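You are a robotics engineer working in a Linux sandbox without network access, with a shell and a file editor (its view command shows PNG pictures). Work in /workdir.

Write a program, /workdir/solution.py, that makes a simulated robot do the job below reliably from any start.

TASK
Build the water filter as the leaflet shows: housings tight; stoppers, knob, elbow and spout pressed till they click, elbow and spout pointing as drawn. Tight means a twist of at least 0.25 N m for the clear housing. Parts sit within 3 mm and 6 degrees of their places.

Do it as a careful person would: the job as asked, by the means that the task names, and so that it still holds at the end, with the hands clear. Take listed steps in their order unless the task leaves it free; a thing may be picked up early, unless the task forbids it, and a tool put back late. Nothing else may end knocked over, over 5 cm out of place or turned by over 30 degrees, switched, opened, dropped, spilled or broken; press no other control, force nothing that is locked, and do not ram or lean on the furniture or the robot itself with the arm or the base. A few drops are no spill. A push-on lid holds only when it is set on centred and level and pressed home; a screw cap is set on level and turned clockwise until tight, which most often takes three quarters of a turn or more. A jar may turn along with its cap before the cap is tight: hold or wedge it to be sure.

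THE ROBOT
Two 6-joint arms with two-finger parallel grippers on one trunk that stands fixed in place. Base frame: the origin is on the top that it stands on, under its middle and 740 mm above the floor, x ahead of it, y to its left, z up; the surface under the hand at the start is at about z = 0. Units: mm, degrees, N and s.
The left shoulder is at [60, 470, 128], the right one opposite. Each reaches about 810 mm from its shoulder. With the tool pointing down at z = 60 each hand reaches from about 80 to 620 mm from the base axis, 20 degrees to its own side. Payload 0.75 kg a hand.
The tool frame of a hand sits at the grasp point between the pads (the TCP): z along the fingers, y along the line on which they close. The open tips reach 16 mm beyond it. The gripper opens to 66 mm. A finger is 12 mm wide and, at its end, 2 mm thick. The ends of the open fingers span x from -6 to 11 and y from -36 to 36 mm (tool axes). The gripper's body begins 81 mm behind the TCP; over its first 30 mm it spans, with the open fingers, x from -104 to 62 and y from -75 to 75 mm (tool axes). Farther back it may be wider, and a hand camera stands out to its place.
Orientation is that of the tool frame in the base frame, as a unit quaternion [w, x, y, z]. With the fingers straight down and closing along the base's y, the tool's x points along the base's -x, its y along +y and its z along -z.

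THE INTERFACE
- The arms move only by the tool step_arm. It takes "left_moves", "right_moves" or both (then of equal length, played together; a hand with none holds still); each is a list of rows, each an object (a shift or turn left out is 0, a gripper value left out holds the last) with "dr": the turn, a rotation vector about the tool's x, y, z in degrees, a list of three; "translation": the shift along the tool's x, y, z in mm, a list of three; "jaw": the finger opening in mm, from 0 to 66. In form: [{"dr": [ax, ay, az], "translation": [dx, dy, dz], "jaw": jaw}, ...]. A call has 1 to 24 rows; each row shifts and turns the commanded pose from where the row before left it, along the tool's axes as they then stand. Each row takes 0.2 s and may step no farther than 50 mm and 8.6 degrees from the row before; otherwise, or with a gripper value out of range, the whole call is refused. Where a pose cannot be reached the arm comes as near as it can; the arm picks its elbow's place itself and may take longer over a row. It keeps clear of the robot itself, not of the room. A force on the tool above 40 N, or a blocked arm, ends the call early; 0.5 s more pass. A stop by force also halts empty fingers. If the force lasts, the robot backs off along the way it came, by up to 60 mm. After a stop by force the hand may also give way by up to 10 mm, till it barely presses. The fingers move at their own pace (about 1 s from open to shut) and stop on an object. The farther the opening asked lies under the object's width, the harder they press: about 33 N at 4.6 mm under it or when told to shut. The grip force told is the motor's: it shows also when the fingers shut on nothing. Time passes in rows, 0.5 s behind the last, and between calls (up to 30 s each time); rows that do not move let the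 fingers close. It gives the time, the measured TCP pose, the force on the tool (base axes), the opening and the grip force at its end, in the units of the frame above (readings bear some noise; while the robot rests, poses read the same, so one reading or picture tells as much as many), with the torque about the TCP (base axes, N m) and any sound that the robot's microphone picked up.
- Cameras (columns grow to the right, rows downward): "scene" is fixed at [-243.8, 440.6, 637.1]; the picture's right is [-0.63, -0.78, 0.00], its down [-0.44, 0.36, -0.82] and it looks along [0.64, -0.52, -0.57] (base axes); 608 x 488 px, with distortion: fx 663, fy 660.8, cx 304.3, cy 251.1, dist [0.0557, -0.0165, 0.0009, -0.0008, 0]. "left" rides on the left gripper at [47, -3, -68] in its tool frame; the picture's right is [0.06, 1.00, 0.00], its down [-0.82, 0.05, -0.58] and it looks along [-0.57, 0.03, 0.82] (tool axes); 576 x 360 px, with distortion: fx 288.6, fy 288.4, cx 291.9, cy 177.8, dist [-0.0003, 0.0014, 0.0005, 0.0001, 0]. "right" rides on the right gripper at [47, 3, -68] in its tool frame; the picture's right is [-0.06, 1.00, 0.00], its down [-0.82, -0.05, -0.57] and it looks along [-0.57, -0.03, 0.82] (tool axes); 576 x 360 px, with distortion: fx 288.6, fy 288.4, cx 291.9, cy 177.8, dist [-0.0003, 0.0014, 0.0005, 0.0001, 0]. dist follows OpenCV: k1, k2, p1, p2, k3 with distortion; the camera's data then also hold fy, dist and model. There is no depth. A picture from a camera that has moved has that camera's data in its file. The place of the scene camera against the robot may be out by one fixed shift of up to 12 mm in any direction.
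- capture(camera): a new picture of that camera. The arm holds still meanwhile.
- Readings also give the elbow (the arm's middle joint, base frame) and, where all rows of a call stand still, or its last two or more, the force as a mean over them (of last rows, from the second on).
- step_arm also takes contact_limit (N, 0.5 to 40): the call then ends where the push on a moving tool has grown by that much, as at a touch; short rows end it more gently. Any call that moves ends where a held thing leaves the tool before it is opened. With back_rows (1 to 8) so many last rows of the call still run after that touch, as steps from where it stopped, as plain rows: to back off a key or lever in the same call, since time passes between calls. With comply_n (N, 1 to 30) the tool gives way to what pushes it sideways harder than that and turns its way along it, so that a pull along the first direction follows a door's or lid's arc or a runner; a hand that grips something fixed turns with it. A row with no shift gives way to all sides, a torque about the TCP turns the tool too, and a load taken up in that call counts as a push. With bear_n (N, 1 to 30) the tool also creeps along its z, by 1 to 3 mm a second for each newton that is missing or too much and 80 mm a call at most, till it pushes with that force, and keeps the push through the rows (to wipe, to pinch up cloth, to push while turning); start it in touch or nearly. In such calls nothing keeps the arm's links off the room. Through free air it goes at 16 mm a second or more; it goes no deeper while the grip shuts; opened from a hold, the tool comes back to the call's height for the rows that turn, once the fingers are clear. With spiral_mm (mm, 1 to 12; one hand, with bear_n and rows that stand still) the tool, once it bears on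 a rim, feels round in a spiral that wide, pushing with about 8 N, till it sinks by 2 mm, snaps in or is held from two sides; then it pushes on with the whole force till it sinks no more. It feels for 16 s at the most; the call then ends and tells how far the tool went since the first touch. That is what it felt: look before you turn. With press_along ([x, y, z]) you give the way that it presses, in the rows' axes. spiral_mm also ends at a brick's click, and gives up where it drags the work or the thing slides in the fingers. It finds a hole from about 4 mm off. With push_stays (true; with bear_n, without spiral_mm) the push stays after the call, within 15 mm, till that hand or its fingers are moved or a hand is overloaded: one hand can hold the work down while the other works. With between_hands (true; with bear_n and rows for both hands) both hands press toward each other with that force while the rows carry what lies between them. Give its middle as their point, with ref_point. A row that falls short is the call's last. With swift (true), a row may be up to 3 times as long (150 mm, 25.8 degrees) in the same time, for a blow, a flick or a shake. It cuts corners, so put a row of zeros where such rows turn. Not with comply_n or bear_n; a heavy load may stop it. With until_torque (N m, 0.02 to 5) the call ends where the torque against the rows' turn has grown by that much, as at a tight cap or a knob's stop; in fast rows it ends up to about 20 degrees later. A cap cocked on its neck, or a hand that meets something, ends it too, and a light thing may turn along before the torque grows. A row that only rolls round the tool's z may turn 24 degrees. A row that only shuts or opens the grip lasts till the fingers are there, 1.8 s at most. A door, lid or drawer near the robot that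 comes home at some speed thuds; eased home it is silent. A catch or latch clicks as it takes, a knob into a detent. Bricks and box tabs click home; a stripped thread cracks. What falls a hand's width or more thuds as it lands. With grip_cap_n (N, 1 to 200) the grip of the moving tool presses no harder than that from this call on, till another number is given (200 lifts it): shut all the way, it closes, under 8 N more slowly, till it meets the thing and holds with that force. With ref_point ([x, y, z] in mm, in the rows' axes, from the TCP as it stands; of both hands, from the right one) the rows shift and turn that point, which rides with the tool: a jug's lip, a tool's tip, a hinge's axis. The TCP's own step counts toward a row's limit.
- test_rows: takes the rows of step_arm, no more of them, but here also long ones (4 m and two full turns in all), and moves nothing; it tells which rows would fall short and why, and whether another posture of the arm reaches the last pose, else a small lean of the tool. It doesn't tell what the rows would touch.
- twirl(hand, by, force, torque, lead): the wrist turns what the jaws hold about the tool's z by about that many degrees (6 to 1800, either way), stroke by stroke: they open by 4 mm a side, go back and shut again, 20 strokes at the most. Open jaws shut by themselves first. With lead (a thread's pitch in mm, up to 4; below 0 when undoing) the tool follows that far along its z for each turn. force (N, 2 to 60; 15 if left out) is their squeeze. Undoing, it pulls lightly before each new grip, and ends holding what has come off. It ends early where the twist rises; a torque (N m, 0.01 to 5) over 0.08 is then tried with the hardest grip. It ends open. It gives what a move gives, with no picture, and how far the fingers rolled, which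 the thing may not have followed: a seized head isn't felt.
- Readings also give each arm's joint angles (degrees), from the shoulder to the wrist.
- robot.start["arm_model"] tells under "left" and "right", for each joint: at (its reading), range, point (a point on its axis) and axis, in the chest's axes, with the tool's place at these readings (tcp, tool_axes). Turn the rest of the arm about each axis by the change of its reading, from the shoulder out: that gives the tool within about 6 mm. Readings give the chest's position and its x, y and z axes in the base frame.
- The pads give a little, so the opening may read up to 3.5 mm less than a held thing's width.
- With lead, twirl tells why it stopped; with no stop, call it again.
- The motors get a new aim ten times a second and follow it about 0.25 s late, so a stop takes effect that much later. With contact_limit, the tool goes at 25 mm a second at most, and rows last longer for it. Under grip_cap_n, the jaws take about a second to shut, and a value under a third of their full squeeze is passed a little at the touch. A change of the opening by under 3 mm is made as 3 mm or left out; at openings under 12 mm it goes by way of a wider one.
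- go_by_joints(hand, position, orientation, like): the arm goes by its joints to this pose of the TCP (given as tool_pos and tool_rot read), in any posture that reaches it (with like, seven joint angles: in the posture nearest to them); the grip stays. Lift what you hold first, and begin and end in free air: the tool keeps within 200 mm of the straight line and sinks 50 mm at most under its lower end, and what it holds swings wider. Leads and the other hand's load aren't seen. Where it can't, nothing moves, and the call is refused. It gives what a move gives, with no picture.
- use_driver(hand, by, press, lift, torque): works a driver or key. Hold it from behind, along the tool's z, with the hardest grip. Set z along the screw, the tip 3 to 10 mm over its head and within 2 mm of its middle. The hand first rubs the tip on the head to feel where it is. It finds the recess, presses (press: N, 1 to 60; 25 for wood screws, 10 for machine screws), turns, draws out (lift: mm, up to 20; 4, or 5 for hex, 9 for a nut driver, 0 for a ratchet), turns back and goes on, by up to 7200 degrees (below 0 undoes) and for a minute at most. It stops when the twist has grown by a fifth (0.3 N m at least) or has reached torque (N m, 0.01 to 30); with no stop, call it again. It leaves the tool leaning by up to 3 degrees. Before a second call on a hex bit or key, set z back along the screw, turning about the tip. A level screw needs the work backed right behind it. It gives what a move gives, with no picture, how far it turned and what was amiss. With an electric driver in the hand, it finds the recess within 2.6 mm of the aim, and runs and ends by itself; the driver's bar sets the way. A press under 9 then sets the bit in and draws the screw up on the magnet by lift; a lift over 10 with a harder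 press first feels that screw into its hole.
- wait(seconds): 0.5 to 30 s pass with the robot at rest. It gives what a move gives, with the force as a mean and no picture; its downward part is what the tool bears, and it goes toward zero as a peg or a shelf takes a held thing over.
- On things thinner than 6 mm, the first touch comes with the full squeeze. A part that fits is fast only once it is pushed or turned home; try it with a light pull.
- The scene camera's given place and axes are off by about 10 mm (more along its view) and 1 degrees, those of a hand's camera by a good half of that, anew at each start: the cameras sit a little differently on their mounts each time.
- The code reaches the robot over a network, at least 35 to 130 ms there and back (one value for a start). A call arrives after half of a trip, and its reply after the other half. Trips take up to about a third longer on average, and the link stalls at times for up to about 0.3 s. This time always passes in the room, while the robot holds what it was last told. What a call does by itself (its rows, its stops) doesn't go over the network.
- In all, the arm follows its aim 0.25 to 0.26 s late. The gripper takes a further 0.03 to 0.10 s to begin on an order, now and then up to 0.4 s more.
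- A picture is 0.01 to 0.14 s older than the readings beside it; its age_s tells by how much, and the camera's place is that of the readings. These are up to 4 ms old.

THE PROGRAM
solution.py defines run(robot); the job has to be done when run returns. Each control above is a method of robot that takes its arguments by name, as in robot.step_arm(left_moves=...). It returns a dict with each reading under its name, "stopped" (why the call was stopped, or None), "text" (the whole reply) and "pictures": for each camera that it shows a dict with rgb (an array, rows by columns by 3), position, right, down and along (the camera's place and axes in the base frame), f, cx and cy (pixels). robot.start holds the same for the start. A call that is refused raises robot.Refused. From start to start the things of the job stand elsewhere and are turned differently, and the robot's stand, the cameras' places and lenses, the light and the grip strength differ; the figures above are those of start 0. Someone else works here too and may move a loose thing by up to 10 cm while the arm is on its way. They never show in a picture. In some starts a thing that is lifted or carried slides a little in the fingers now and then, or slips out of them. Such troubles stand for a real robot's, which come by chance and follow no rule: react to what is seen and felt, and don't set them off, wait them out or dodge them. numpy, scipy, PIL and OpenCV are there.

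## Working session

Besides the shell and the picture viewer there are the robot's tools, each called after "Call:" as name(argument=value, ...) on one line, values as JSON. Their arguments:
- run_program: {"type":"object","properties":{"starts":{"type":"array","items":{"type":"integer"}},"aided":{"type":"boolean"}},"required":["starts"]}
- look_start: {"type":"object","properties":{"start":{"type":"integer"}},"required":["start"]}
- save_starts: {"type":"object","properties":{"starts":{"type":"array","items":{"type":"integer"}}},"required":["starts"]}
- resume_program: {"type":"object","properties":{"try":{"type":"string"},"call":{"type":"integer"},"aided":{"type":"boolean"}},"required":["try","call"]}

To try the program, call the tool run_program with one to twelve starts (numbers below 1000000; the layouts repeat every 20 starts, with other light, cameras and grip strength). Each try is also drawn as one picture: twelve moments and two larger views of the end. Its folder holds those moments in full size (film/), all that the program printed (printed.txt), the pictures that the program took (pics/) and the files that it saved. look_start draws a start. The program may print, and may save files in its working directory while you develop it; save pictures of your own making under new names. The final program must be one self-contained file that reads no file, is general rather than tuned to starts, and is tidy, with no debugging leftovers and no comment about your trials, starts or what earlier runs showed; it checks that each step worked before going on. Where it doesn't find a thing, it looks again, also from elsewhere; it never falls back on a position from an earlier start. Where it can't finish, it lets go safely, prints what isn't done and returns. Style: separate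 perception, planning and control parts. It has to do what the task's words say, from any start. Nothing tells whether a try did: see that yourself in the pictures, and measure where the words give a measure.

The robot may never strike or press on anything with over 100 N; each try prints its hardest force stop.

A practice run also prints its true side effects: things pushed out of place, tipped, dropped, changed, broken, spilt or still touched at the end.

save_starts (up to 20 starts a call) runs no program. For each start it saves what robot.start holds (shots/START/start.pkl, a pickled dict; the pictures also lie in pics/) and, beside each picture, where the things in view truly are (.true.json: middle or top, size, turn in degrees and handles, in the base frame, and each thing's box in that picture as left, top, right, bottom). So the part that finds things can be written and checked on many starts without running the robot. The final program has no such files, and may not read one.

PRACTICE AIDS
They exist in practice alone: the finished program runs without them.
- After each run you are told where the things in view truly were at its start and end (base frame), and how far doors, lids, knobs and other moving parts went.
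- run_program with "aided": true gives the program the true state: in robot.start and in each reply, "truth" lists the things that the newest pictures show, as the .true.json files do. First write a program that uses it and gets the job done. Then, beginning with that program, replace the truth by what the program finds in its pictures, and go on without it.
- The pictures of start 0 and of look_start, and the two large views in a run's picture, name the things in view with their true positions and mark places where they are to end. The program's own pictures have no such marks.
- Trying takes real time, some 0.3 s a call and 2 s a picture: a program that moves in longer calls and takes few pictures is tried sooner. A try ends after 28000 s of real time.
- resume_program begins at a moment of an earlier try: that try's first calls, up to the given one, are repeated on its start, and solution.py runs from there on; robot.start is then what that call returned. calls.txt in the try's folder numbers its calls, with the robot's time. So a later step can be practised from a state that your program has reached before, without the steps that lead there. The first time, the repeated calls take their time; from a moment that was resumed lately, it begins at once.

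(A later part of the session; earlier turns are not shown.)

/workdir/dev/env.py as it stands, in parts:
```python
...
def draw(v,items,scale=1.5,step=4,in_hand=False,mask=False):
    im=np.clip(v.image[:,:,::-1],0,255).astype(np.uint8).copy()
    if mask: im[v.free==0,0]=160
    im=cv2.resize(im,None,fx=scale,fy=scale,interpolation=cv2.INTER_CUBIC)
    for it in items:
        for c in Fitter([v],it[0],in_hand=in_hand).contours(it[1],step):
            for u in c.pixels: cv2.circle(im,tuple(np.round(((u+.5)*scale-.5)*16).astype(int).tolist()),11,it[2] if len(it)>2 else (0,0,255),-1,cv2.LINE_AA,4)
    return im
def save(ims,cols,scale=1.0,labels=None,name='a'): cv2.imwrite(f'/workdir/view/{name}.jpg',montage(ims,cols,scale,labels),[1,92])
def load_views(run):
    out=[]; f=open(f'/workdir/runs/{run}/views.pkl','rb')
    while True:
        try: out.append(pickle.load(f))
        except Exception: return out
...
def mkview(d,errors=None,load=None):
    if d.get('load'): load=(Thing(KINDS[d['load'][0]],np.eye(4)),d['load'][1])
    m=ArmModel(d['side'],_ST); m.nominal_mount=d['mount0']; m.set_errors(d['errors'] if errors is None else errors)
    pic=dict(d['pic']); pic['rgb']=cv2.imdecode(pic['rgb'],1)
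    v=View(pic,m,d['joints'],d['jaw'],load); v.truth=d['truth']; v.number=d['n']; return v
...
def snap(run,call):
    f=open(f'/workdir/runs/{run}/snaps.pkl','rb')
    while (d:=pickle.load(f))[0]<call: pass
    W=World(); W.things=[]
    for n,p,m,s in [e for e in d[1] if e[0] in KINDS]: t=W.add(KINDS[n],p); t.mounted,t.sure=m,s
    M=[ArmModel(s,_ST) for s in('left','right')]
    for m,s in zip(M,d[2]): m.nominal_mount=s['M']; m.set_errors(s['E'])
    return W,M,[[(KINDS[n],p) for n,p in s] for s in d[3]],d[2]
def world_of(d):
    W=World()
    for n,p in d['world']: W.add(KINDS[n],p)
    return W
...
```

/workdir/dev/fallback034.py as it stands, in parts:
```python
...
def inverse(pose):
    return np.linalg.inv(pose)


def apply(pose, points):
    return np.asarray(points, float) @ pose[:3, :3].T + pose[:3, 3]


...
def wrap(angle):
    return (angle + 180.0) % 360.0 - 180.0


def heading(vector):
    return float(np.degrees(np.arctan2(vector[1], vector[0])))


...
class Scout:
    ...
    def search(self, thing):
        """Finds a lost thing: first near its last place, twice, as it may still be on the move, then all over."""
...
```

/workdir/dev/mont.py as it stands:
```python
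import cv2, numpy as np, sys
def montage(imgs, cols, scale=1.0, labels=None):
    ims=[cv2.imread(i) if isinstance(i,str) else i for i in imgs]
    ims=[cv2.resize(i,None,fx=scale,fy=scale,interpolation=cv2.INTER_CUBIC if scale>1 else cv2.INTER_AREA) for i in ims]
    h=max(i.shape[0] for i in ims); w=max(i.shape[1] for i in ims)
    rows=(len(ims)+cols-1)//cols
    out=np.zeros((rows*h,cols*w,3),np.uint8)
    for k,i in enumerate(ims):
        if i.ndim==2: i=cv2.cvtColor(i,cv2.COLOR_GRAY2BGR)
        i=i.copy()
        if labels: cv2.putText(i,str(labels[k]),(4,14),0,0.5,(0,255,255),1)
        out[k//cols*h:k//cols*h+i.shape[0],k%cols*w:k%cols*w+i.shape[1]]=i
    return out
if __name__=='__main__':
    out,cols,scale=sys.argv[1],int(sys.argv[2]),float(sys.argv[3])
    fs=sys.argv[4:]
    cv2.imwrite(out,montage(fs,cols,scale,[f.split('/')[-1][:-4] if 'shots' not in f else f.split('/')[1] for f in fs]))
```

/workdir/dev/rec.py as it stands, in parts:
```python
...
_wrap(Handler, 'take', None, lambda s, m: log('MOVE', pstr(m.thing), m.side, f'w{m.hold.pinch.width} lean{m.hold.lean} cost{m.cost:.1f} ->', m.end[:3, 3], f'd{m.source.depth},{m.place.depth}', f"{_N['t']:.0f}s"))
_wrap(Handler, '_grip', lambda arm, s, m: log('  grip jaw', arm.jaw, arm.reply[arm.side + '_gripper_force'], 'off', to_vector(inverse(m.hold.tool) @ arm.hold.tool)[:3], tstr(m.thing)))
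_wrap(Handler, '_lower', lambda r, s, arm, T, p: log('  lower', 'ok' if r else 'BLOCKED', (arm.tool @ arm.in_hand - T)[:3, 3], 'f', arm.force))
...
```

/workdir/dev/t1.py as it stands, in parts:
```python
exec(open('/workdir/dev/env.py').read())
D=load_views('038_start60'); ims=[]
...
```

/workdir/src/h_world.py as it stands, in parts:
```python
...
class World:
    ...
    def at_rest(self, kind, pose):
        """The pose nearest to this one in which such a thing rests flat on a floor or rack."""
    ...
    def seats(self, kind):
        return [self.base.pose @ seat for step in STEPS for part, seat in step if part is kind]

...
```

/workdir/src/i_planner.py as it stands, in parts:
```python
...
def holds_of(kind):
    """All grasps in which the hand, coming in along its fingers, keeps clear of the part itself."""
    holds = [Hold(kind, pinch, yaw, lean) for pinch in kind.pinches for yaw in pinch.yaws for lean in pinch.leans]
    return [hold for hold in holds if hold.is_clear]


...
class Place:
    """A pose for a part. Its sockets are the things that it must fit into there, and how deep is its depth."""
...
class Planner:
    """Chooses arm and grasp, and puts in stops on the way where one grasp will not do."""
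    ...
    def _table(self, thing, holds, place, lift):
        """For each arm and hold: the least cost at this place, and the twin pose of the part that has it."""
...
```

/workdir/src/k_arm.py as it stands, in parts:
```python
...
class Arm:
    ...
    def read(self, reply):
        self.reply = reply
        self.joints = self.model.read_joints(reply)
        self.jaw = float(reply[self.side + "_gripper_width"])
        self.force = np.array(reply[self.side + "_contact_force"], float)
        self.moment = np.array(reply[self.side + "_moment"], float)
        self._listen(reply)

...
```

View /workdir/view/a.jpg

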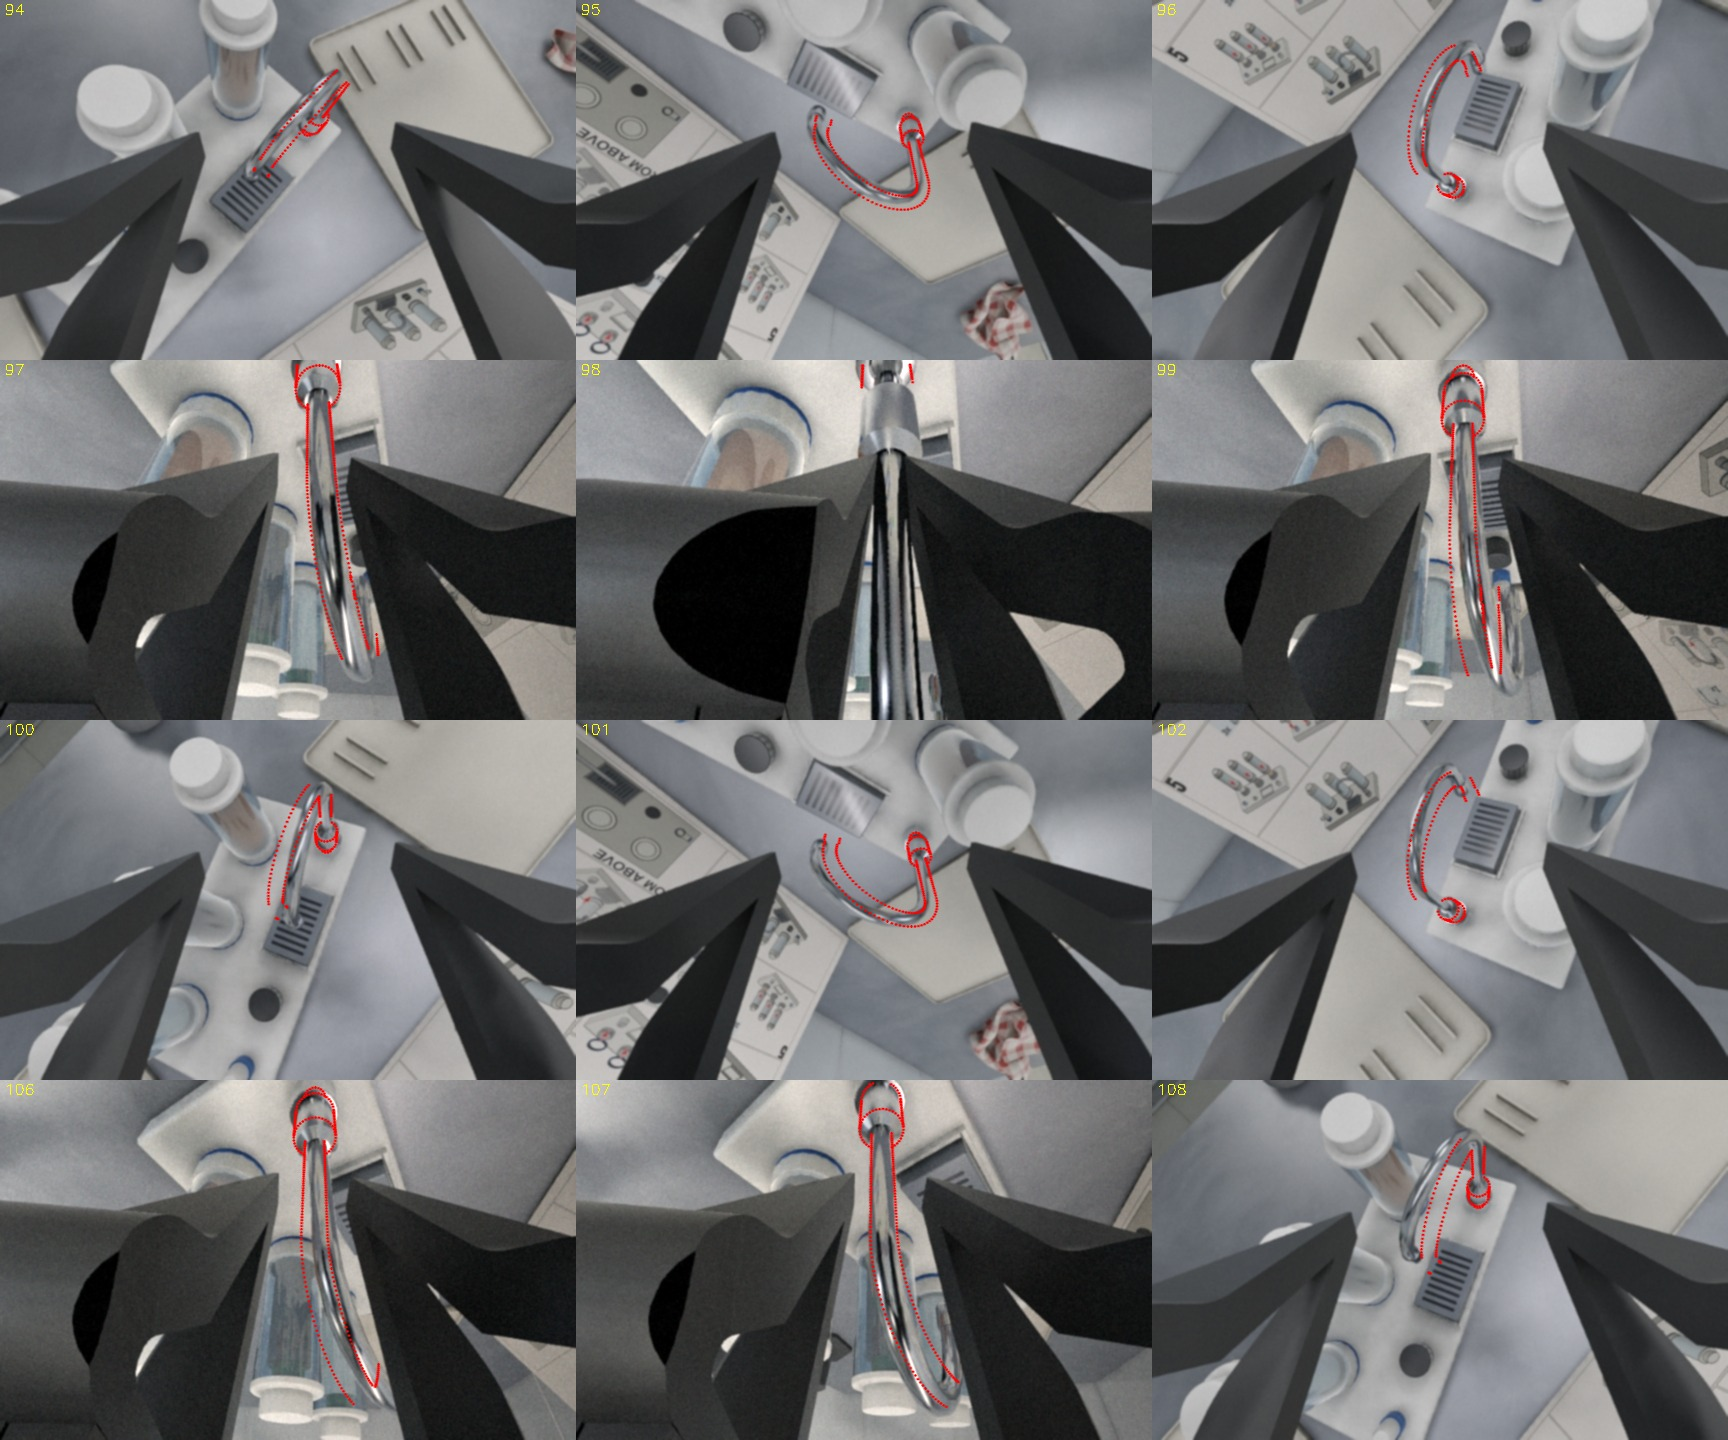

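```bash
cd /workdir && cat > dev/t2.py <<'E'
exec(open('/workdir/dev/env.py').read())
import re
for run in sorted(os.listdir('runs')):
    if run<'029' or not os.path.exists(f'runs/{run}/views.pkl') or not os.path.exists(f'runs/{run}/log.txt'): continue
    L=open(f'runs/{run}/log.txt').read().split('\n'); D=None
    for i,l in enumerate(L):
        if 'MOVE spout' in l:
            D=D or load_views(run)
            rest=[]
            for m in L[i+1:]:
                if 'MOVE' in m: break
                rest.append(m)
            ih=[m for m in rest if 'inhand' in m]; ex=[m for m in rest if 'EXAMINE' in m and 'spout' in m]; gr=[m for m in rest if 'grip jaw' in m]
            if not ih: continue
            n=int(re.search(r' v(\d+)',ih[0]).group(1))
            if n>=len(D): continue
            H=inverse(D[n]['load'][1]); W=world_of(D[-1]); sy=wrap(heading(W.seats(SPOUT)[0][:3,0])+180)
            snap_first=any('snap' in m for m in rest[:rest.index(ex[0])]) if ex else None
            ey=ex and wrap(float(re.search(r'\] y(-?\d+)',ex[0]).group(1))-sy)
            print(run[:3],run[9:],'v',n,D[n]['side'][0],re.search(r'y-?\d+',l).group(0),re.search(r'w\S+ lean\S+',l).group(0),'z%.0f'%H[2,3],'yaw%.0f'%wrap(heading(H[:3,1])-90),'|',ih[0].split(f'v{n}')[1],'|',gr and (re.search(r' y\S+ t\d',gr[0]) or [''])[0],'| pressed' if snap_first else '| loose','%s'%(np.round(ey) if ex else ''))
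E
python3 dev/t2.py
```

```text
029 1 v 46 r y-90 w9 lean0 z96 yaw15 |  q1.23 n59 [-0.6 -0.2 -0.1] [-0.2  0.3 -1.5] |  | loose 
030 0 v 49 r y-90 w9 lean-10 z98 yaw-15 |  q1.18 n243 [-0.9 -0.1 -0.4] [-0.1  0.9  1.3] |  | loose -8.0
030 0 v 59 l y101 w9 lean20 z64 yaw-20 |  q1.25 n272 [ 0.2 -0.9 -0.3] [-1.1 -0.3  0.1] |  | loose 
030 3 v 54 r y-90 w9 lean30 z64 yaw-1 |  q1.07 n357 [-2.4  0.8 -2.2] [ 0.2  0.7 -2.1] |  y-90.0 t1 | loose 
030 8 v 51 r y-91 w9 lean-20 z96 yaw0 |  q1.37 n58 [ 0.  -0.2  0.6] [-0.3 -0.1 -0.9] |  | loose -0.0
030 8 v 57 l y95 w9 lean20 z65 yaw-40 |  q1.16 n316 [0.1 0.1 0.2] [-0.4 -0.1 -0.1] |  | loose 
032 22 v 82 r y-90 w9 lean20 z66 yaw-60 |  q1.20 n288 [-0.9 -0.1  0.6] [-0.3  1.  -0.7] |  | loose 
032 24 v 92 r y-90 w9 lean10 z63 yaw-40 |  q1.05 n270 [-1.7  1.4 -9.1] [ 1.2  1.6 -0.1] |  | loose 
032 27 v 92 r y-89 w9 lean10 z63 yaw-40 |  q1.32 n262 [ 0.3  0.7 -0.8] [ 0.9 -0.4  0.3] |  y-90.0 t3 | loose 
032 32 v 100 r y-90 w9 lean10 z63 yaw-40 |  q1.22 n270 [ 1.5  0.2 -0.6] [ 0.4 -1.6 -0.2] |  | loose 
032 34 v 85 r y-90 w9 lean0 z96 yaw15 |  q1.26 n239 [-0.3  0.3  0.3] [ 0.2  0.4 -0.8] |  | loose 2.0
032 35 v 82 r y-87 w9 lean10 z63 yaw-40 |  q1.32 n266 [ 1.1  0.3 -0.3] [-0.1 -1.6  0.1] |  y-86.0 t2 | loose 
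032 38 v 96 r y-90 w9 lean10 z63 yaw-40 |  q1.26 n246 [-0.9  1.1 -0.7] [ 1.5  0.9 -1. ] |  y-89.0 t2 | loose 
033 25 v 40 r y-90 w9 lean20 z64 yaw-60 |  q1.24 n277 [-0.9  0.3  0.4] [-0.4  0.8 -0.1] |  | loose 
033 26 v 67 r y-90 w9 lean20 z63 yaw-61 |  q1.18 n277 [-0.9 -0.1 -0.3] [-0.4  1.1 -0.1] |  | loose 
033 31 v 61 r y-92 w9 lean10 z63 yaw40 |  q1.29 n286 [-0.6 -0.  -0.7] [-0.5  0.6 -0.3] |  | loose 
033 31 v 111 r y7 w9 lean60 z58 yaw100 |  q0.96 n252 [-0.1 -1.1 -0.1] [-0.3  0.7  0.2] |  | loose -26.0
033 31 v 134 r y-42 w9 lean70 z57 yaw81 |  q1.09 n302 [ 1.1 -2.6 -4.4] [ 0.9 -0.  -7.3] |  | loose 
033 33 v 84 r y-40 w9 lean60 z60 yaw-80 |  q1.19 n279 [-0.7 -0.1 -2.5] [ 0.   1.  -0.7] |  | loose -169.0
033 33 v 108 r y4 w9 lean10 z64 yaw-40 |  q1.25 n275 [ 0.9  0.3 -0.5] [ 0.2 -0.8  1.1] |  | loose 
033 36 v 72 r y-91 w9 lean10 z62 yaw-20 |  q1.19 n289 [ 0.1  0.  -4.5] [ 0.2 -0.4 -0. ] |  | loose 
033 39 v 76 r y-92 w9 lean-60 z54 yaw-100 |  q1.32 n148 [ 0.5 -1.6 -0.7] [-0.4 -0.   0.1] |  | loose 8.0
035 25 v 24 r y-90 w9 lean20 z65 yaw-60 |  q1.25 n282 [-0.9 -0.1  0.3] [-0.4  1.  -0.1] |  | pressed 1.0
035 26 v 30 r y-91 w9 lean20 z65 yaw-60 |  q1.05 n287 [-0.7  0.1 -0.7] [-0.2  0.3  0.1] |  | pressed -2.0
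036 20 v 59 r y-90 w9 lean-10 z96 yaw-15 |  q1.34 n214 [-0.3  0.4  0.1] [ 0.  -0.4 -5.3] |  | loose 7.0
036 20 v 65 l y116 w9 lean20 z67 yaw-20 |  q1.29 n317 [ 0.4 -0.8  0.6] [-0.1 -0.2  0.2] |  | loose 7.0
036 21 v 41 r y-90 w9 lean10 z64 yaw-40 |  q0.98 n268 [ 1.2  0.  -0.3] [-0.4 -1.3 -0.4] |  | loose 7.0
036 23 v 47 r y-90 w9 lean30 z65 yaw-1 |  q1.10 n322 [ 1.  -0.2 -1.1] [-0.5 -1.6 -0.6] |  y-89.0 t1 | loose -15.0
036 23 v 77 l y170 w9 lean20 z66 yaw-20 |  q1.15 n339 [ 0.5 -0.2 -1. ] [-0.3 -0.4 -0.5] |  y170.0 t0 | loose -24.0
036 23 v 89 l y158 w9 lean20 z65 yaw-20 |  q1.08 n337 [-0.6  0.3  0.1] [ 0.2  0.4 -0.2] |  y158.0 t0 | loose 129.0
036 23 v 136 l y156 w9 lean20 z66 yaw-20 |  q1.10 n305 [ 0.1 -1.5 -0.7] [-1.5  0.2  0.2] |  y156.0 t9 | loose -55.0
036 23 v 147 l y127 w9 lean20 z64 yaw-20 |  q0.97 n322 [ 2.8  1.3 -3.2] [ 2.8 -3.1 -3.4] |  y126.0 t4 | loose -57.0
036 23 v 153 l y125 w9 lean10 z63 yaw-20 |  q1.21 n305 [ 2.7  0.7 -1.5] [-1.2 -3.5  0.7] |  y124.0 t5 | loose -50.0
036 23 v 164 l y132 w9 lean20 z63 yaw-19 |  q0.98 n310 [ 1.7  6.  -4.6] [ 5.4 -1.8  3.7] |  y132.0 t5 | loose -54.0
036 23 v 175 l y128 w9 lean10 z64 yaw-19 |  q0.87 n265 [ 0.4  0.7 -0.6] [-0.1 -0.4  0.1] |  y129.0 t7 | loose -38.0
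036 23 v 186 l y144 w9 lean10 z64 yaw-20 |  q1.04 n305 [-0.2  5.6 -2.9] [7.7 1.  1.4] |  y144.0 t7 | loose -40.0
036 23 v 197 l y142 w9 lean10 z64 yaw-20 |  q0.95 n277 [-0.3  1.6  0.1] [1.3 0.6 0.3] |  y142.0 t7 | loose -36.0
036 23 v 208 l y146 w9 lean10 z63 yaw-20 |  q0.93 n272 [-0.3  1.2  0.1] [0.8 0.5 0.1] |  y146.0 t7 | loose -26.0
036 23 v 219 l y156 w9 lean10 z64 yaw-20 |  q0.93 n307 [  5.3  -1.1 -21.2] [-5.1 -8.1  0.6] |  y156.0 t9 | loose 3.0
036 28 v 45 r y-91 w9 lean-20 z97 yaw0 |  q1.32 n60 [-0.7  1.9  0.7] [0.2 0.5 0.4] |  | loose 10.0
036 29 v 45 r y-88 w9 lean10 z64 yaw-40 |  q1.05 n264 [ 1.2  1.3 -1.3] [ 1.2 -1.1  0.2] |  | loose 9.0
036 37 v 47 r y-90 w9 lean10 z64 yaw-40 |  q1.13 n283 [ 0.3 -1.1 -0.5] [-1.4 -0.7  0.2] |  | loose -5.0
037 23 v 49 r y-90 w9 lean30 z64 yaw-1 |  q1.16 n323 [ 0.7 -0.2 -1.4] [-0.7 -1.4  4.8] |  y-91.0 t1 | loose 0.0
037 25 v 38 r y-90 w9 lean20 z64 yaw-60 |  q1.26 n275 [-3.2  1.6 -4.6] [-0.8  0.6 -0. ] |  | loose 9.0
037 31 v 44 r y-90 w9 lean40 z65 yaw-100 |  q1.06 n284 [-0.9 -0.6 -3.9] [-0.2  1.4 -0.1] |  | loose 2.0
037 33 v 51 r y-90 w9 lean10 z64 yaw-41 |  q1.05 n271 [1.1 0.8 0.3] [ 0.5 -1.9 -2.5] |  | loose 9.0
038 60 v 92 r y-90 w9 lean-10 z97 yaw-15 |  q0.97 n218 [ 0.   0.5 -0.1] [ 0.1 -0.3 -5. ] |  y-96.0 t3 | loose -2.0
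038 60 v 98 l y107 w9 lean20 z63 yaw-20 |  q1.30 n356 [ 0.7 -1.6 -3.9] [ 0.1 -0.9 -2.9] |  | loose 7.0
038 61 v 85 r y-90 w9 lean10 z63 yaw-40 |  q0.91 n278 [ 0.7 -0.1 -0.8] [-0.8 -1.   0.1] |  | pressed -1.0
038 65 v 85 r y-90 w9 lean10 z63 yaw-40 |  q1.05 n252 [-0.8 -0.9 -1.1] [-0.4  1.6  0.2] |  | pressed 1.0
038 69 v 83 r y-88 w9 lean10 z64 yaw-40 |  q1.23 n283 [ 0.7  0.5 -0.4] [ 0.5 -0.9  0.1] |  | pressed 0.0
038 71 v 84 r y-90 w9 lean40 z66 yaw-100 |  q1.16 n260 [-0.6 -1.2  1.3] [-0.9  1.  -0.4] |  | loose -1.0
038 73 v 81 r y-90 w9 lean10 z63 yaw-40 |  q1.18 n276 [ 2.  -0.7 -1.2] [-0.5 -1.6  0.9] |  y-90.0 t2 | pressed -2.0
038 76 v 94 r y-91 w9 lean10 z64 yaw-20 |  q1.31 n283 [ 1.  -0.6 -0.6] [-1.7 -1.8 -0.2] |  | pressed 0.0
```

```bash
cd /workdir && awk '/MOVE spout/{f=1} f' runs/038_start71/log.txt | cut -c1-200; echo; awk '/MOVE drip/{f=1} f' runs/038_start76/log.txt | grep -v "bear" | cut -c1-170 | head -70
```

```text
[717] MOVE spout [ 360.3 -398.4   78.3] y-90 t4 right w9 lean40 cost9.8 -> [413.5  16.9  34.3] d16.0,16.0 1083s
[721]   track v83 q1.26 n340 [ 3.4 -0.5 -0.7] [ 0.6 -0.4  2.2]
[727]   grip jaw 8.2 33.3 off [-4.9  0.2  0.1] 
[731]   inhand v84 q1.16 n260 [-0.6 -1.2  1.3] [-0.9  1.  -0.4]
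[731]   socket 0.94 n54 [-0.1 -1.4 -0.6] [-0.1 -0.1  0.2]
[742]   bear 7.0 [412.4  13.3  42.4] f [1.7 1.8 3.5]
[743]   bear 7.0 [412.2  13.2  37.4] f [-0.6  0.   3.6]
[744]   bear 7.0 [412.2  14.7  35.7] f [3.4 4.3 8.5]
[745]   bear 7.0 [412.5  14.7  35.7] f [4.3 3.6 9.8]
[745]   lower ok [-0.8 -0.8  2. ] f [4.3 3.6 9.8]
[746]   bear 12.0 [412.7  15.1  35.4] f [ 1.3  3.6 13. ]
[747]   bear 17.0 [412.7  14.5  35. ] f [ 2.   3.9 15.8]
[748]   bear 22.0 [413.   14.2  35. ] f [-2.9  0.6 17.9]
[749]   bear 26.0 [413.   14.3  35. ] f [13.3 12.7 26.2]
[750]   bear 30.0 [413.2  14.2  34.7] f [14.8 17.7 28.5]
[754]   track v85 q1.16 n313 [0.4 0.4 1.5] [ 0.8 -2.1  0.6]
[754]   put spout [375.5  -3.  107.6] y26 t0 UNSURE 
[762]   find v88 r30 spout ['1.05  [373.5  -4.4 104.8] y24 t3']
[762] EXAMINE True spout [373.5  -4.4 104.8] y24 t3 
[770]   find v91 r30 spout ['1.11  [372.7  -4.2 106.4] y23 t3']
[770] EXAMINE True spout [372.7  -4.2 106.4] y23 t3 
[770] STANCE spout [372.7  -4.2 106.4] y23 t3 askew 2.83 right w9 lean30 cost1.0
[775]   track v92 q1.17 n353 [-1.   1.5  0.2] [0.  0.2 1.4]
[782]   grip jaw 8.2 32.6 off [-0.5 -0.2 -0.5] 
[784]   bear 12.0 [412.8  16.3  33.9] f [-5.1 -3.3 13.2]
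[785]   bear 17.0 [412.9  16.3  33.7] f [-9.2 -8.2 16.8]
[786] << heard: snap
[786]   bear 22.0 [413.3  15.4  32.9] f [ 7.9  5.8 26.9]
[788] FAILURE NoWay('the right arm cannot reach the pose') ['_click', 'press_home', '_release', 'glide', 'joints_for']
[791] << left hand out of reach, approached as far as the arm can: row 1 (row 1: the arm is stretched; short by 6.0 mm and 1.0 degrees)
[791] FAILURE Stopped('the left arm stopped: out of reach') ['examine', 'views_of', 'look_at', 'travel', 'follow', 'drive', 'send']
[798]   find v95 r30 base ['0.91  [288.6   0.3  33.5] y-155 t0']
[798] EXAMINE True base [288.6   0.3  33.5] y-155 t0 TRUE [292.   5.  33.] y25.0 t0
[806]   find v98 r30 spout ['1.05  [376.4  -5.8 111.7] y26 t2']
[806] EXAMINE True spout [376.4  -5.8 111.7] y26 t2 
[814]   find v101 r30 right tray ['1.12  [ 342.3 -355.5    6.1] y180 t0']
[814] EXAMINE True right tray [ 342.3 -355.5    6.5] y180 t0 
[820]   find v104 r30 spout ['1.12  [376.8  -6.6 107.8] y26 t0']
[820] EXAMINE True spout [376.8  -6.6 107.8] y26 t0 
[821] END 1288s cpu 171s views 105

[585] MOVE drip catcher [ 311.5 -438.4   14. ] y-91 t0 right w46 lean-10 cost8.6 -> [314.8 -28.4  35. ] d0.0,8.0 978s
[590]   track v63 q1.23 n288 [1.  0.2 0.1] [ 0.3 -0.1  0.1]
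[598]   grip jaw 44.8 33.1 off [-0.  -0.1  1.6] TRUE [ 312. -440.   14.] y-90.0 t0
[603]   inhand v64 q1.36 n438 [ 0.2 -0.1 -0.1] [-0.2 -0.2 -0.3]
[603]   socket 0.64 n201 [-0.8 -0.8 -0.1] [ 0.  -0.   0.3]
[612]   lower ok [-0.6 -0.6  0.6] f [ 2.2  7.  14.4]
[616]   track v65 q1.14 n292 [ 1.7  2.2 -0.4] [ 0.2  0.2 -1.6]
[616]   put drip catcher [314.6 -27.9  42.2] y-24 t0 UNSURE TRUE [316. -27.  42.] y-26.0 t0
[625]   find v68 r30 drip catcher ['1.16  [316.8 -25.6  42. ] y-26 t0']
[625] EXAMINE True drip catcher [316.8 -25.6  42. ] y-26 t0 TRUE [316. -27.  42.] y-26.0 t0
[625] FAILURE NoWay('no grasp brings the drip catcher to its seat') ['_bring', 'next_move', '_make_room']
[625] FAILURE NoWay('no grasp brings the drip catcher to its seat') ['_bring', 'next_move', '_make_room']
[625] MOVE knob [ 305.1 -302.    12.7] y-180 t0 right w29.5 lean-10 cost6.9 -> [388.6 -63.2  37.6] d0.0,12.0 1032s
[630]   track v69 q1.05 n104 [ 0.1 -0.3  1.1] [ 0.4  0.  -0. ]
[635]   grip jaw 28.8 33.3 off [-0.7  0.1  0. ] TRUE [ 306. -304.   13.] y82.0 t0
[640]   inhand v70 q0.90 n118 [-0.1 -0.2  0.1] [ 0.3  0.  -0. ]
[640]   socket 0.75 n241 [ 1.8  2.3 -0.1] [-0.   0.  -1.3]
[653]   lower ok [-0.4 -0.3  2.2] f [ -9.3 -11.9   5.8]
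[656] << heard: snap
[660]   track v71 q1.06 n106 [-0.6 -0.2  1. ] [ 0.4 -0.  -0. ]
[660]   put knob [389.9 -61.2  47.4] y-86 t0 sure TRUE [389. -62.  46.] y86.0 t0
[670]   find v74 r30 elbow ['1.01  [ 381.2 -317.8   13. ] y180 t90']
[670] EXAMINE True elbow [ 381.2 -317.8   13. ] y180 t90 TRUE [ 380. -318.   12.] y-179.0 t90
[677]   find v77 r30 right tray ['1.11  [ 397.6 -398.7    6.8] y180 t0']
[677] EXAMINE True right tray [ 397.6 -398.7    6.5] y180 t0 
[677] MOVE elbow [ 381.2 -317.8   13. ] y180 t90 right w35 lean-70 cost28.7 -> [189.1 163.    9. ] d8.0,0.0 1125s
[681]   track v78 q1.09 n170 [-0.1 -0.   0.4] [0.1 0.4 0.5]
[687]   grip jaw 33.6 33.4 off [-0.6 -0.1 -0.7] TRUE [ 380. -318.   12.] y-179.0 t90
[693]   inhand v79 q1.02 n147 [ 0.1  0.4 -0.3] [-0.5 -2.6 -0.1]
[703]   lower ok [-1.2 -0.6 -0.1] f [-0.8 -1.1  9.2]
[707]   track v80 q0.96 n168 [-2.  -1.9 -0.3] [ 0.  -0.2  1.3]
[707]   put elbow [180. 145.   9.] y0 t90 UNSURE TRUE [177. 139.   8.] y2.0 t90
[715]   find v83 r30 elbow ['0.90  [178.6 143.1   9. ] y-1 t90']
[715] EXAMINE True elbow [178.6 143.1   9. ] y-1 t90 TRUE [177. 139.   8.] y2.0 t90
[715] MOVE elbow [178.6 143.1   9. ] y-1 t90 right w35 lean-50 cost19.6 -> [ 393.1 -328.7    5. ] d0.0,16.0 1196s
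[719]   track v84 q1.23 n149 [-0.7  0.5 -0.3] [-0.4 -4.1  1. ]
[724]   grip jaw 33.6 33.0 off [-2.6 -0.   0.2] TRUE [176. 141.   9.] y0.0 t90
[729]   inhand v85 q0.88 n136 [ 0.7  0.6 -0.8] [-0.3 -0.   0.3]
[729]   socket 0.62 n108 [ 0.3 -0.2 -0.3] [0.1 0.  0.3]
[742]   lower ok [-0.7  0.2  0.3] f [ 9.7  5.5 15.5]
[746]   track v86 q1.05 n156 [-0.5  0.1  0.1] [-0.2 -0.1  0.3]
[746]   put elbow [ 385.9 -322.8   22.8] y-40 t0 sure TRUE [ 386. -325.   24.] y-40.0 t0
[746] MOVE elbow [ 385.9 -322.8   22.8] y-40 t0 right w18 lean-20 cost9.0 -> [449.9 -89.7  32.5] d16.0,12.0 1248s
[750]   track v87 q1.08 n121 [-0.2  0.1  0.4] [ 0.   0.  -0.3]
[757]   grip jaw 16.4 32.6 off [-0.4  0.1  0.7] TRUE [ 386. -325.   24.] y-40.0 t0
[763]   inhand v88 q1.37 n152 [-0.3  0.1  0.1] [0.1 0.4 0.2]
[763]   socket 0.85 n84 [-0.1 -0.2 -0.3] [ 0.  -0.  -0.3]
[776]   lower ok [0.  0.4 2.4] f [ 9.2  6.6 12.4]
[779] << heard: snap
[783]   track v89 q1.25 n174 [-0.3  0.2  0.9] [ 0.1 -0.1 -0.3]
[783]   put elbow [457.6 -93.8  51.1] y154 t0 sure TRUE [456. -94.  52.] y154.0 t0
[792]   find v92 r30 elbow ['1.11  [457.6 -93.7  51.5] y154 t0']
[792] EXAMINE True elbow [457.6 -93.7  51.5] y154 t0 TRUE [456. -94.  52.] y154.0 t0
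[792] MOVE spout [ 409.1 -443.2   78. ] y-91 t4 right w9 lean10 cost7.0 -> [237.8  13.9  34.3] d16.0,16.0 1306s
[796]   track v93 q1.09 n436 [-0.4 -0.8  0.1] [-0.   0.4  0.2]
[803]   grip jaw 8.4 33.0 off [ 1.2  0.2 -1.4] 
[808]   inhand v94 q1.31 n283 [ 1.  -0.6 -0.6] [-1.7 -1.8 -0.2]
[808]   socket 0.67 n175 [ 0.  -0.3 -0.5] [ 0.1 -0.  -0. ]
[822]   lower ok [-0.6 -1.1  0.7] f [-2.3 -7.6  8.4]
[824] << heard: snap
[828]   track v95 q1.20 n274 [-0.6 -0.3 -0.2] [ 0.3 -0.3  1.1]
[828]   put spout [275.   -5.  107.6] y155 t0 sure 
[836]   find v98 r30 spout ['1.14  [274.1  -5.5 109.1] y154 t0']
[836] EXAMINE True spout [274.1  -5.5 109.1] y154 t0 
[837] END 1379s cpu 253s views 99
```

```bash
cd /workdir && cat > dev/t3.py <<'E'
exec(open('/workdir/dev/env.py').read())
W,M,steps,arms=snap('038_start70',733)
P=Planner(W,M); t=W.all(ELBOW)[0]; print(t.pose); tray=W.all(RIGHT_TRAY)[0]; print('rack',apply(tray.pose,ELBOW_RACK))
seat=Place(W.seats(ELBOW)[0],[W.base]); H=holds_of(ELBOW)
def show(name,pl):
    c,_=P._table(t,H,pl,0.0); ok=np.flatnonzero(c<1e5)
    print(name,pl.pose[:3,3],round(heading(pl.pose[:3,0])),round(pl.pose[2,1]),[(M[k//len(H)].side[0],H[k%len(H)].pinch.width,H[k%len(H)].lean,int(k%len(H)),round(float(c[k]),1)) for k in ok]); return set(ok)
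a=show('src',Place(t.pose)); b=show('seat',seat)
t.pose=W.at_rest(ELBOW,t.pose); show('rest',Place(t.pose))
D=load_views('038_start70'); save([draw(mkview(D[n]),[(ELBOW.solids,t.pose)],1.3) for n in (76,77,78,79)],2)
E
python3 dev/t3.py
```

```text
[[  -0.99    0.1     0.07  440.34]
 [  -0.08   -0.06   -1.   -261.87]
 [  -0.09   -0.99    0.06   11.95]
 [   0.      0.      0.      1.  ]]
rack [ 392.32 -280.6     3.92]
src [ 440.34 -261.87   11.95] -176 -1 [('r', 15, -20, 188, 3.5), ('r', 15, 20, 190, 1.4), ('r', 15, -20, 191, 0.8), ('r', 36, 20, 202, 0.7), ('r', 36, -20, 203, 3.5), ('r', 36, 0, 204, 1.0)]
seat [468.77 -65.3   32.5 ] -30 0 [('l', 18, 30, 96, 9.4), ('l', 18, 35, 97, 2.8), ('l', 18, 40, 98, 3.2), ('l', 18, 45, 99, 3.5), ('l', 18, 50, 100, 3.9), ('l', 18, -50, 122, 7.0), ('l', 18, -45, 123, 3.5), ('l', 18, -40, 124, 3.4), ('l', 18, -35, 125, 3.0), ('l', 18, -30, 126, 3.6)]
rest [ 440.33 -261.86   13.  ] -176 -1 [('r', 35, -90, 61, 4.7), ('r', 15, 20, 190, 1.1), ('r', 15, -20, 191, 1.8), ('r', 36, 0, 201, 4.6), ('r', 36, 20, 202, 0.8), ('r', 36, 0, 204, 0.7)]
```

```bash
cd /workdir && sed -n 1,110p src/b_shapes.py; grep -n "def grid_of" -A4 src/a_geometry.py
```

```text
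# =============================================================================
# Shapes: solids, the outlines that they show to an eye, and what they hide.
# =============================================================================

class Cylinder:
    """A cylinder from end a to end b. It may show its rims ("a", "b") and its sides ("s").

    With a bore it is a tube; "A" and "B" are then the bore's rims. Only a tube that
    is open can be seen through. A soft rim "b" is rounded and shows only against the background.
    A glossy side mirrors the background where the eye grazes it, and rim "a" does not show there.
    """

    def __init__(self, a, b, radius, shows="abs", bore=0.0, is_open=False, soft=0.0, glossy=False, hides=True):
        self.a, self.b = np.array(a, float), np.array(b, float)
        self.radius, self.bore, self.shows = radius, bore, shows
        self.is_open, self.soft, self.glossy, self.hides = is_open, soft, glossy, hides
        self.height = length(self.b - self.a)
        self.axis = (self.b - self.a) / self.height
        self.u = unit(np.cross(self.axis, np.eye(3)[np.argmin(np.abs(self.axis))]))
        self.v = np.cross(self.axis, self.u)

    def _circle(self, middle, radius, spacing):
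        angles = np.linspace(0, 2 * np.pi, max(12, int(2 * np.pi * radius / spacing)), endpoint=False)
        cos, sin = np.cos(angles)[:, None], np.sin(angles)[:, None]
        return middle + radius * (cos * self.u + sin * self.v), cos * self.v - sin * self.u

    def outline(self, eye, spacing):
        rims = {"a": (self.a, self.radius), "b": (self.b, self.radius),
                "A": (self.a, self.bore), "B": (self.b, self.bore)}
        pieces = []
        for name in filter(rims.get, self.shows):
            points, tangents = self._circle(*rims[name], spacing)
            if name == "b" and self.soft:
                points, tangents = rounded(points, tangents, unit(points - self.b), self.axis, self.soft, eye)
            if name == "a" and self.glossy:
                steep = np.abs((unit(points - self.a) * unit(eye - points)).sum(1)) > 0.3
                points, tangents = points[steep], tangents[steep]
            pieces.append((points, tangents))
        across = eye - self.a - ((eye - self.a) @ self.axis) * self.axis
        if "s" in self.shows and length(across) > 1.05 * self.radius:
            cos = self.radius / length(across)
            count = max(1, int(self.height / spacing))
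            along = self.a + np.outer((np.arange(count) + 0.5) / count, self.b - self.a)
            for sign in (-1, 1):
                out = cos * unit(across) + sign * np.sqrt(1 - cos ** 2) * np.cross(self.axis, unit(across))
                pieces.append((along + self.radius * out, np.tile(self.axis, (count, 1))))
        return pieces

    def _within(self, radius, start, rays):
        """The stretch of each ray that lies within this radius of the axis."""
        flat_start = start - (start @ self.axis) * self.axis
        flat = rays - np.outer(rays @ self.axis, self.axis)
        a, b = (flat * flat).sum(1) + 1e-12, flat @ flat_start
        root = np.sqrt(np.maximum(b * b - a * (flat_start @ flat_start - radius ** 2), 0.0))
        return (-b - root) / a, (-b + root) / a

    def blocks(self, eye, points, grow):
        start, rays = eye - self.a, points - eye
        rise = rays @ self.axis + 1e-12
        ends = (np.array([[-grow], [self.height + grow]]) - start @ self.axis) / rise
        near, far = self._within(self.radius + grow, start, rays)
        near = np.maximum(np.maximum(near, ends.min(0)), 0.0)
        far = np.minimum(np.minimum(far, ends.max(0)), 1.0)
        blocked = far > near
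        if self.is_open:
            hole_near, hole_far = self._within(self.bore - grow, start, rays)
            blocked &= (near < hole_near) | (far > hole_far)
        return blocked

    def distance(self, points):
        along = (points - self.a) @ self.axis
        radial = length(points - self.a - along[..., None] * self.axis) - self.radius
        beyond = np.abs(along - self.height / 2) - self.height / 2
        outside = np.hypot(np.maximum(radial, 0), np.maximum(beyond, 0))
        return outside + np.minimum(np.maximum(radial, beyond), 0)

    def skin(self):
        middles = np.linspace(self.a, self.b, 2 + int(self.height / 25))
        return np.vstack([middles] + [self._circle(middle, self.radius, 99)[0][::2] for middle in middles])


class Box:
    """A box between two corners. It may show its top ("t"), foot ("f") and upright ("u") edges."""

    def __init__(self, low, high, shows="tfu", soft=0.0, hides=True):
        self.low, self.high = np.array(low, float), np.array(high, float)
        self.shows, self.soft, self.hides = shows, soft, hides

    def outline(self, eye, spacing):
        (x0, y0, z0), (x1, y1, z1) = self.low, self.high
        corners = [(x0, y0), (x1, y0), (x1, y1), (x0, y1)]
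        faces = np.array([(0, -1, 0), (1, 0, 0), (0, 1, 0), (-1, 0, 0)], float)
        pieces = []
        for k, (here, there) in enumerate(zip(corners, corners[1:] + corners[:1])):
            edges = {"t": ((*here, z1), (*there, z1), UP), "f": ((*here, z0), (*there, z0), -UP),
                     "u": ((*here, z0), (*here, z1), faces[k - 1])}
            for start, end, other_face in map(edges.get, self.shows):
                piece = straight_piece(start, end, spacing)
                pieces.append(rounded(*piece, faces[k], other_face, self.soft, eye) if self.soft else piece)
        return pieces

    def blocks(self, eye, points, grow):
        rays = points - eye + 1e-12
        first, second = (self.low - grow - eye) / rays, (self.high + grow - eye) / rays
        near, far = np.minimum(first, second).max(1), np.maximum(first, second).min(1)
        return np.minimum(far, 1.0) > np.maximum(near, 0.0)

    def distance(self, points):
76:def grid_of(*ranges):
77-    return np.stack(np.meshgrid(*ranges, indexing="ij"), -1).reshape(-1, len(ranges)).astype(float)
78-
79-
80-def blend(start, end, share):
```

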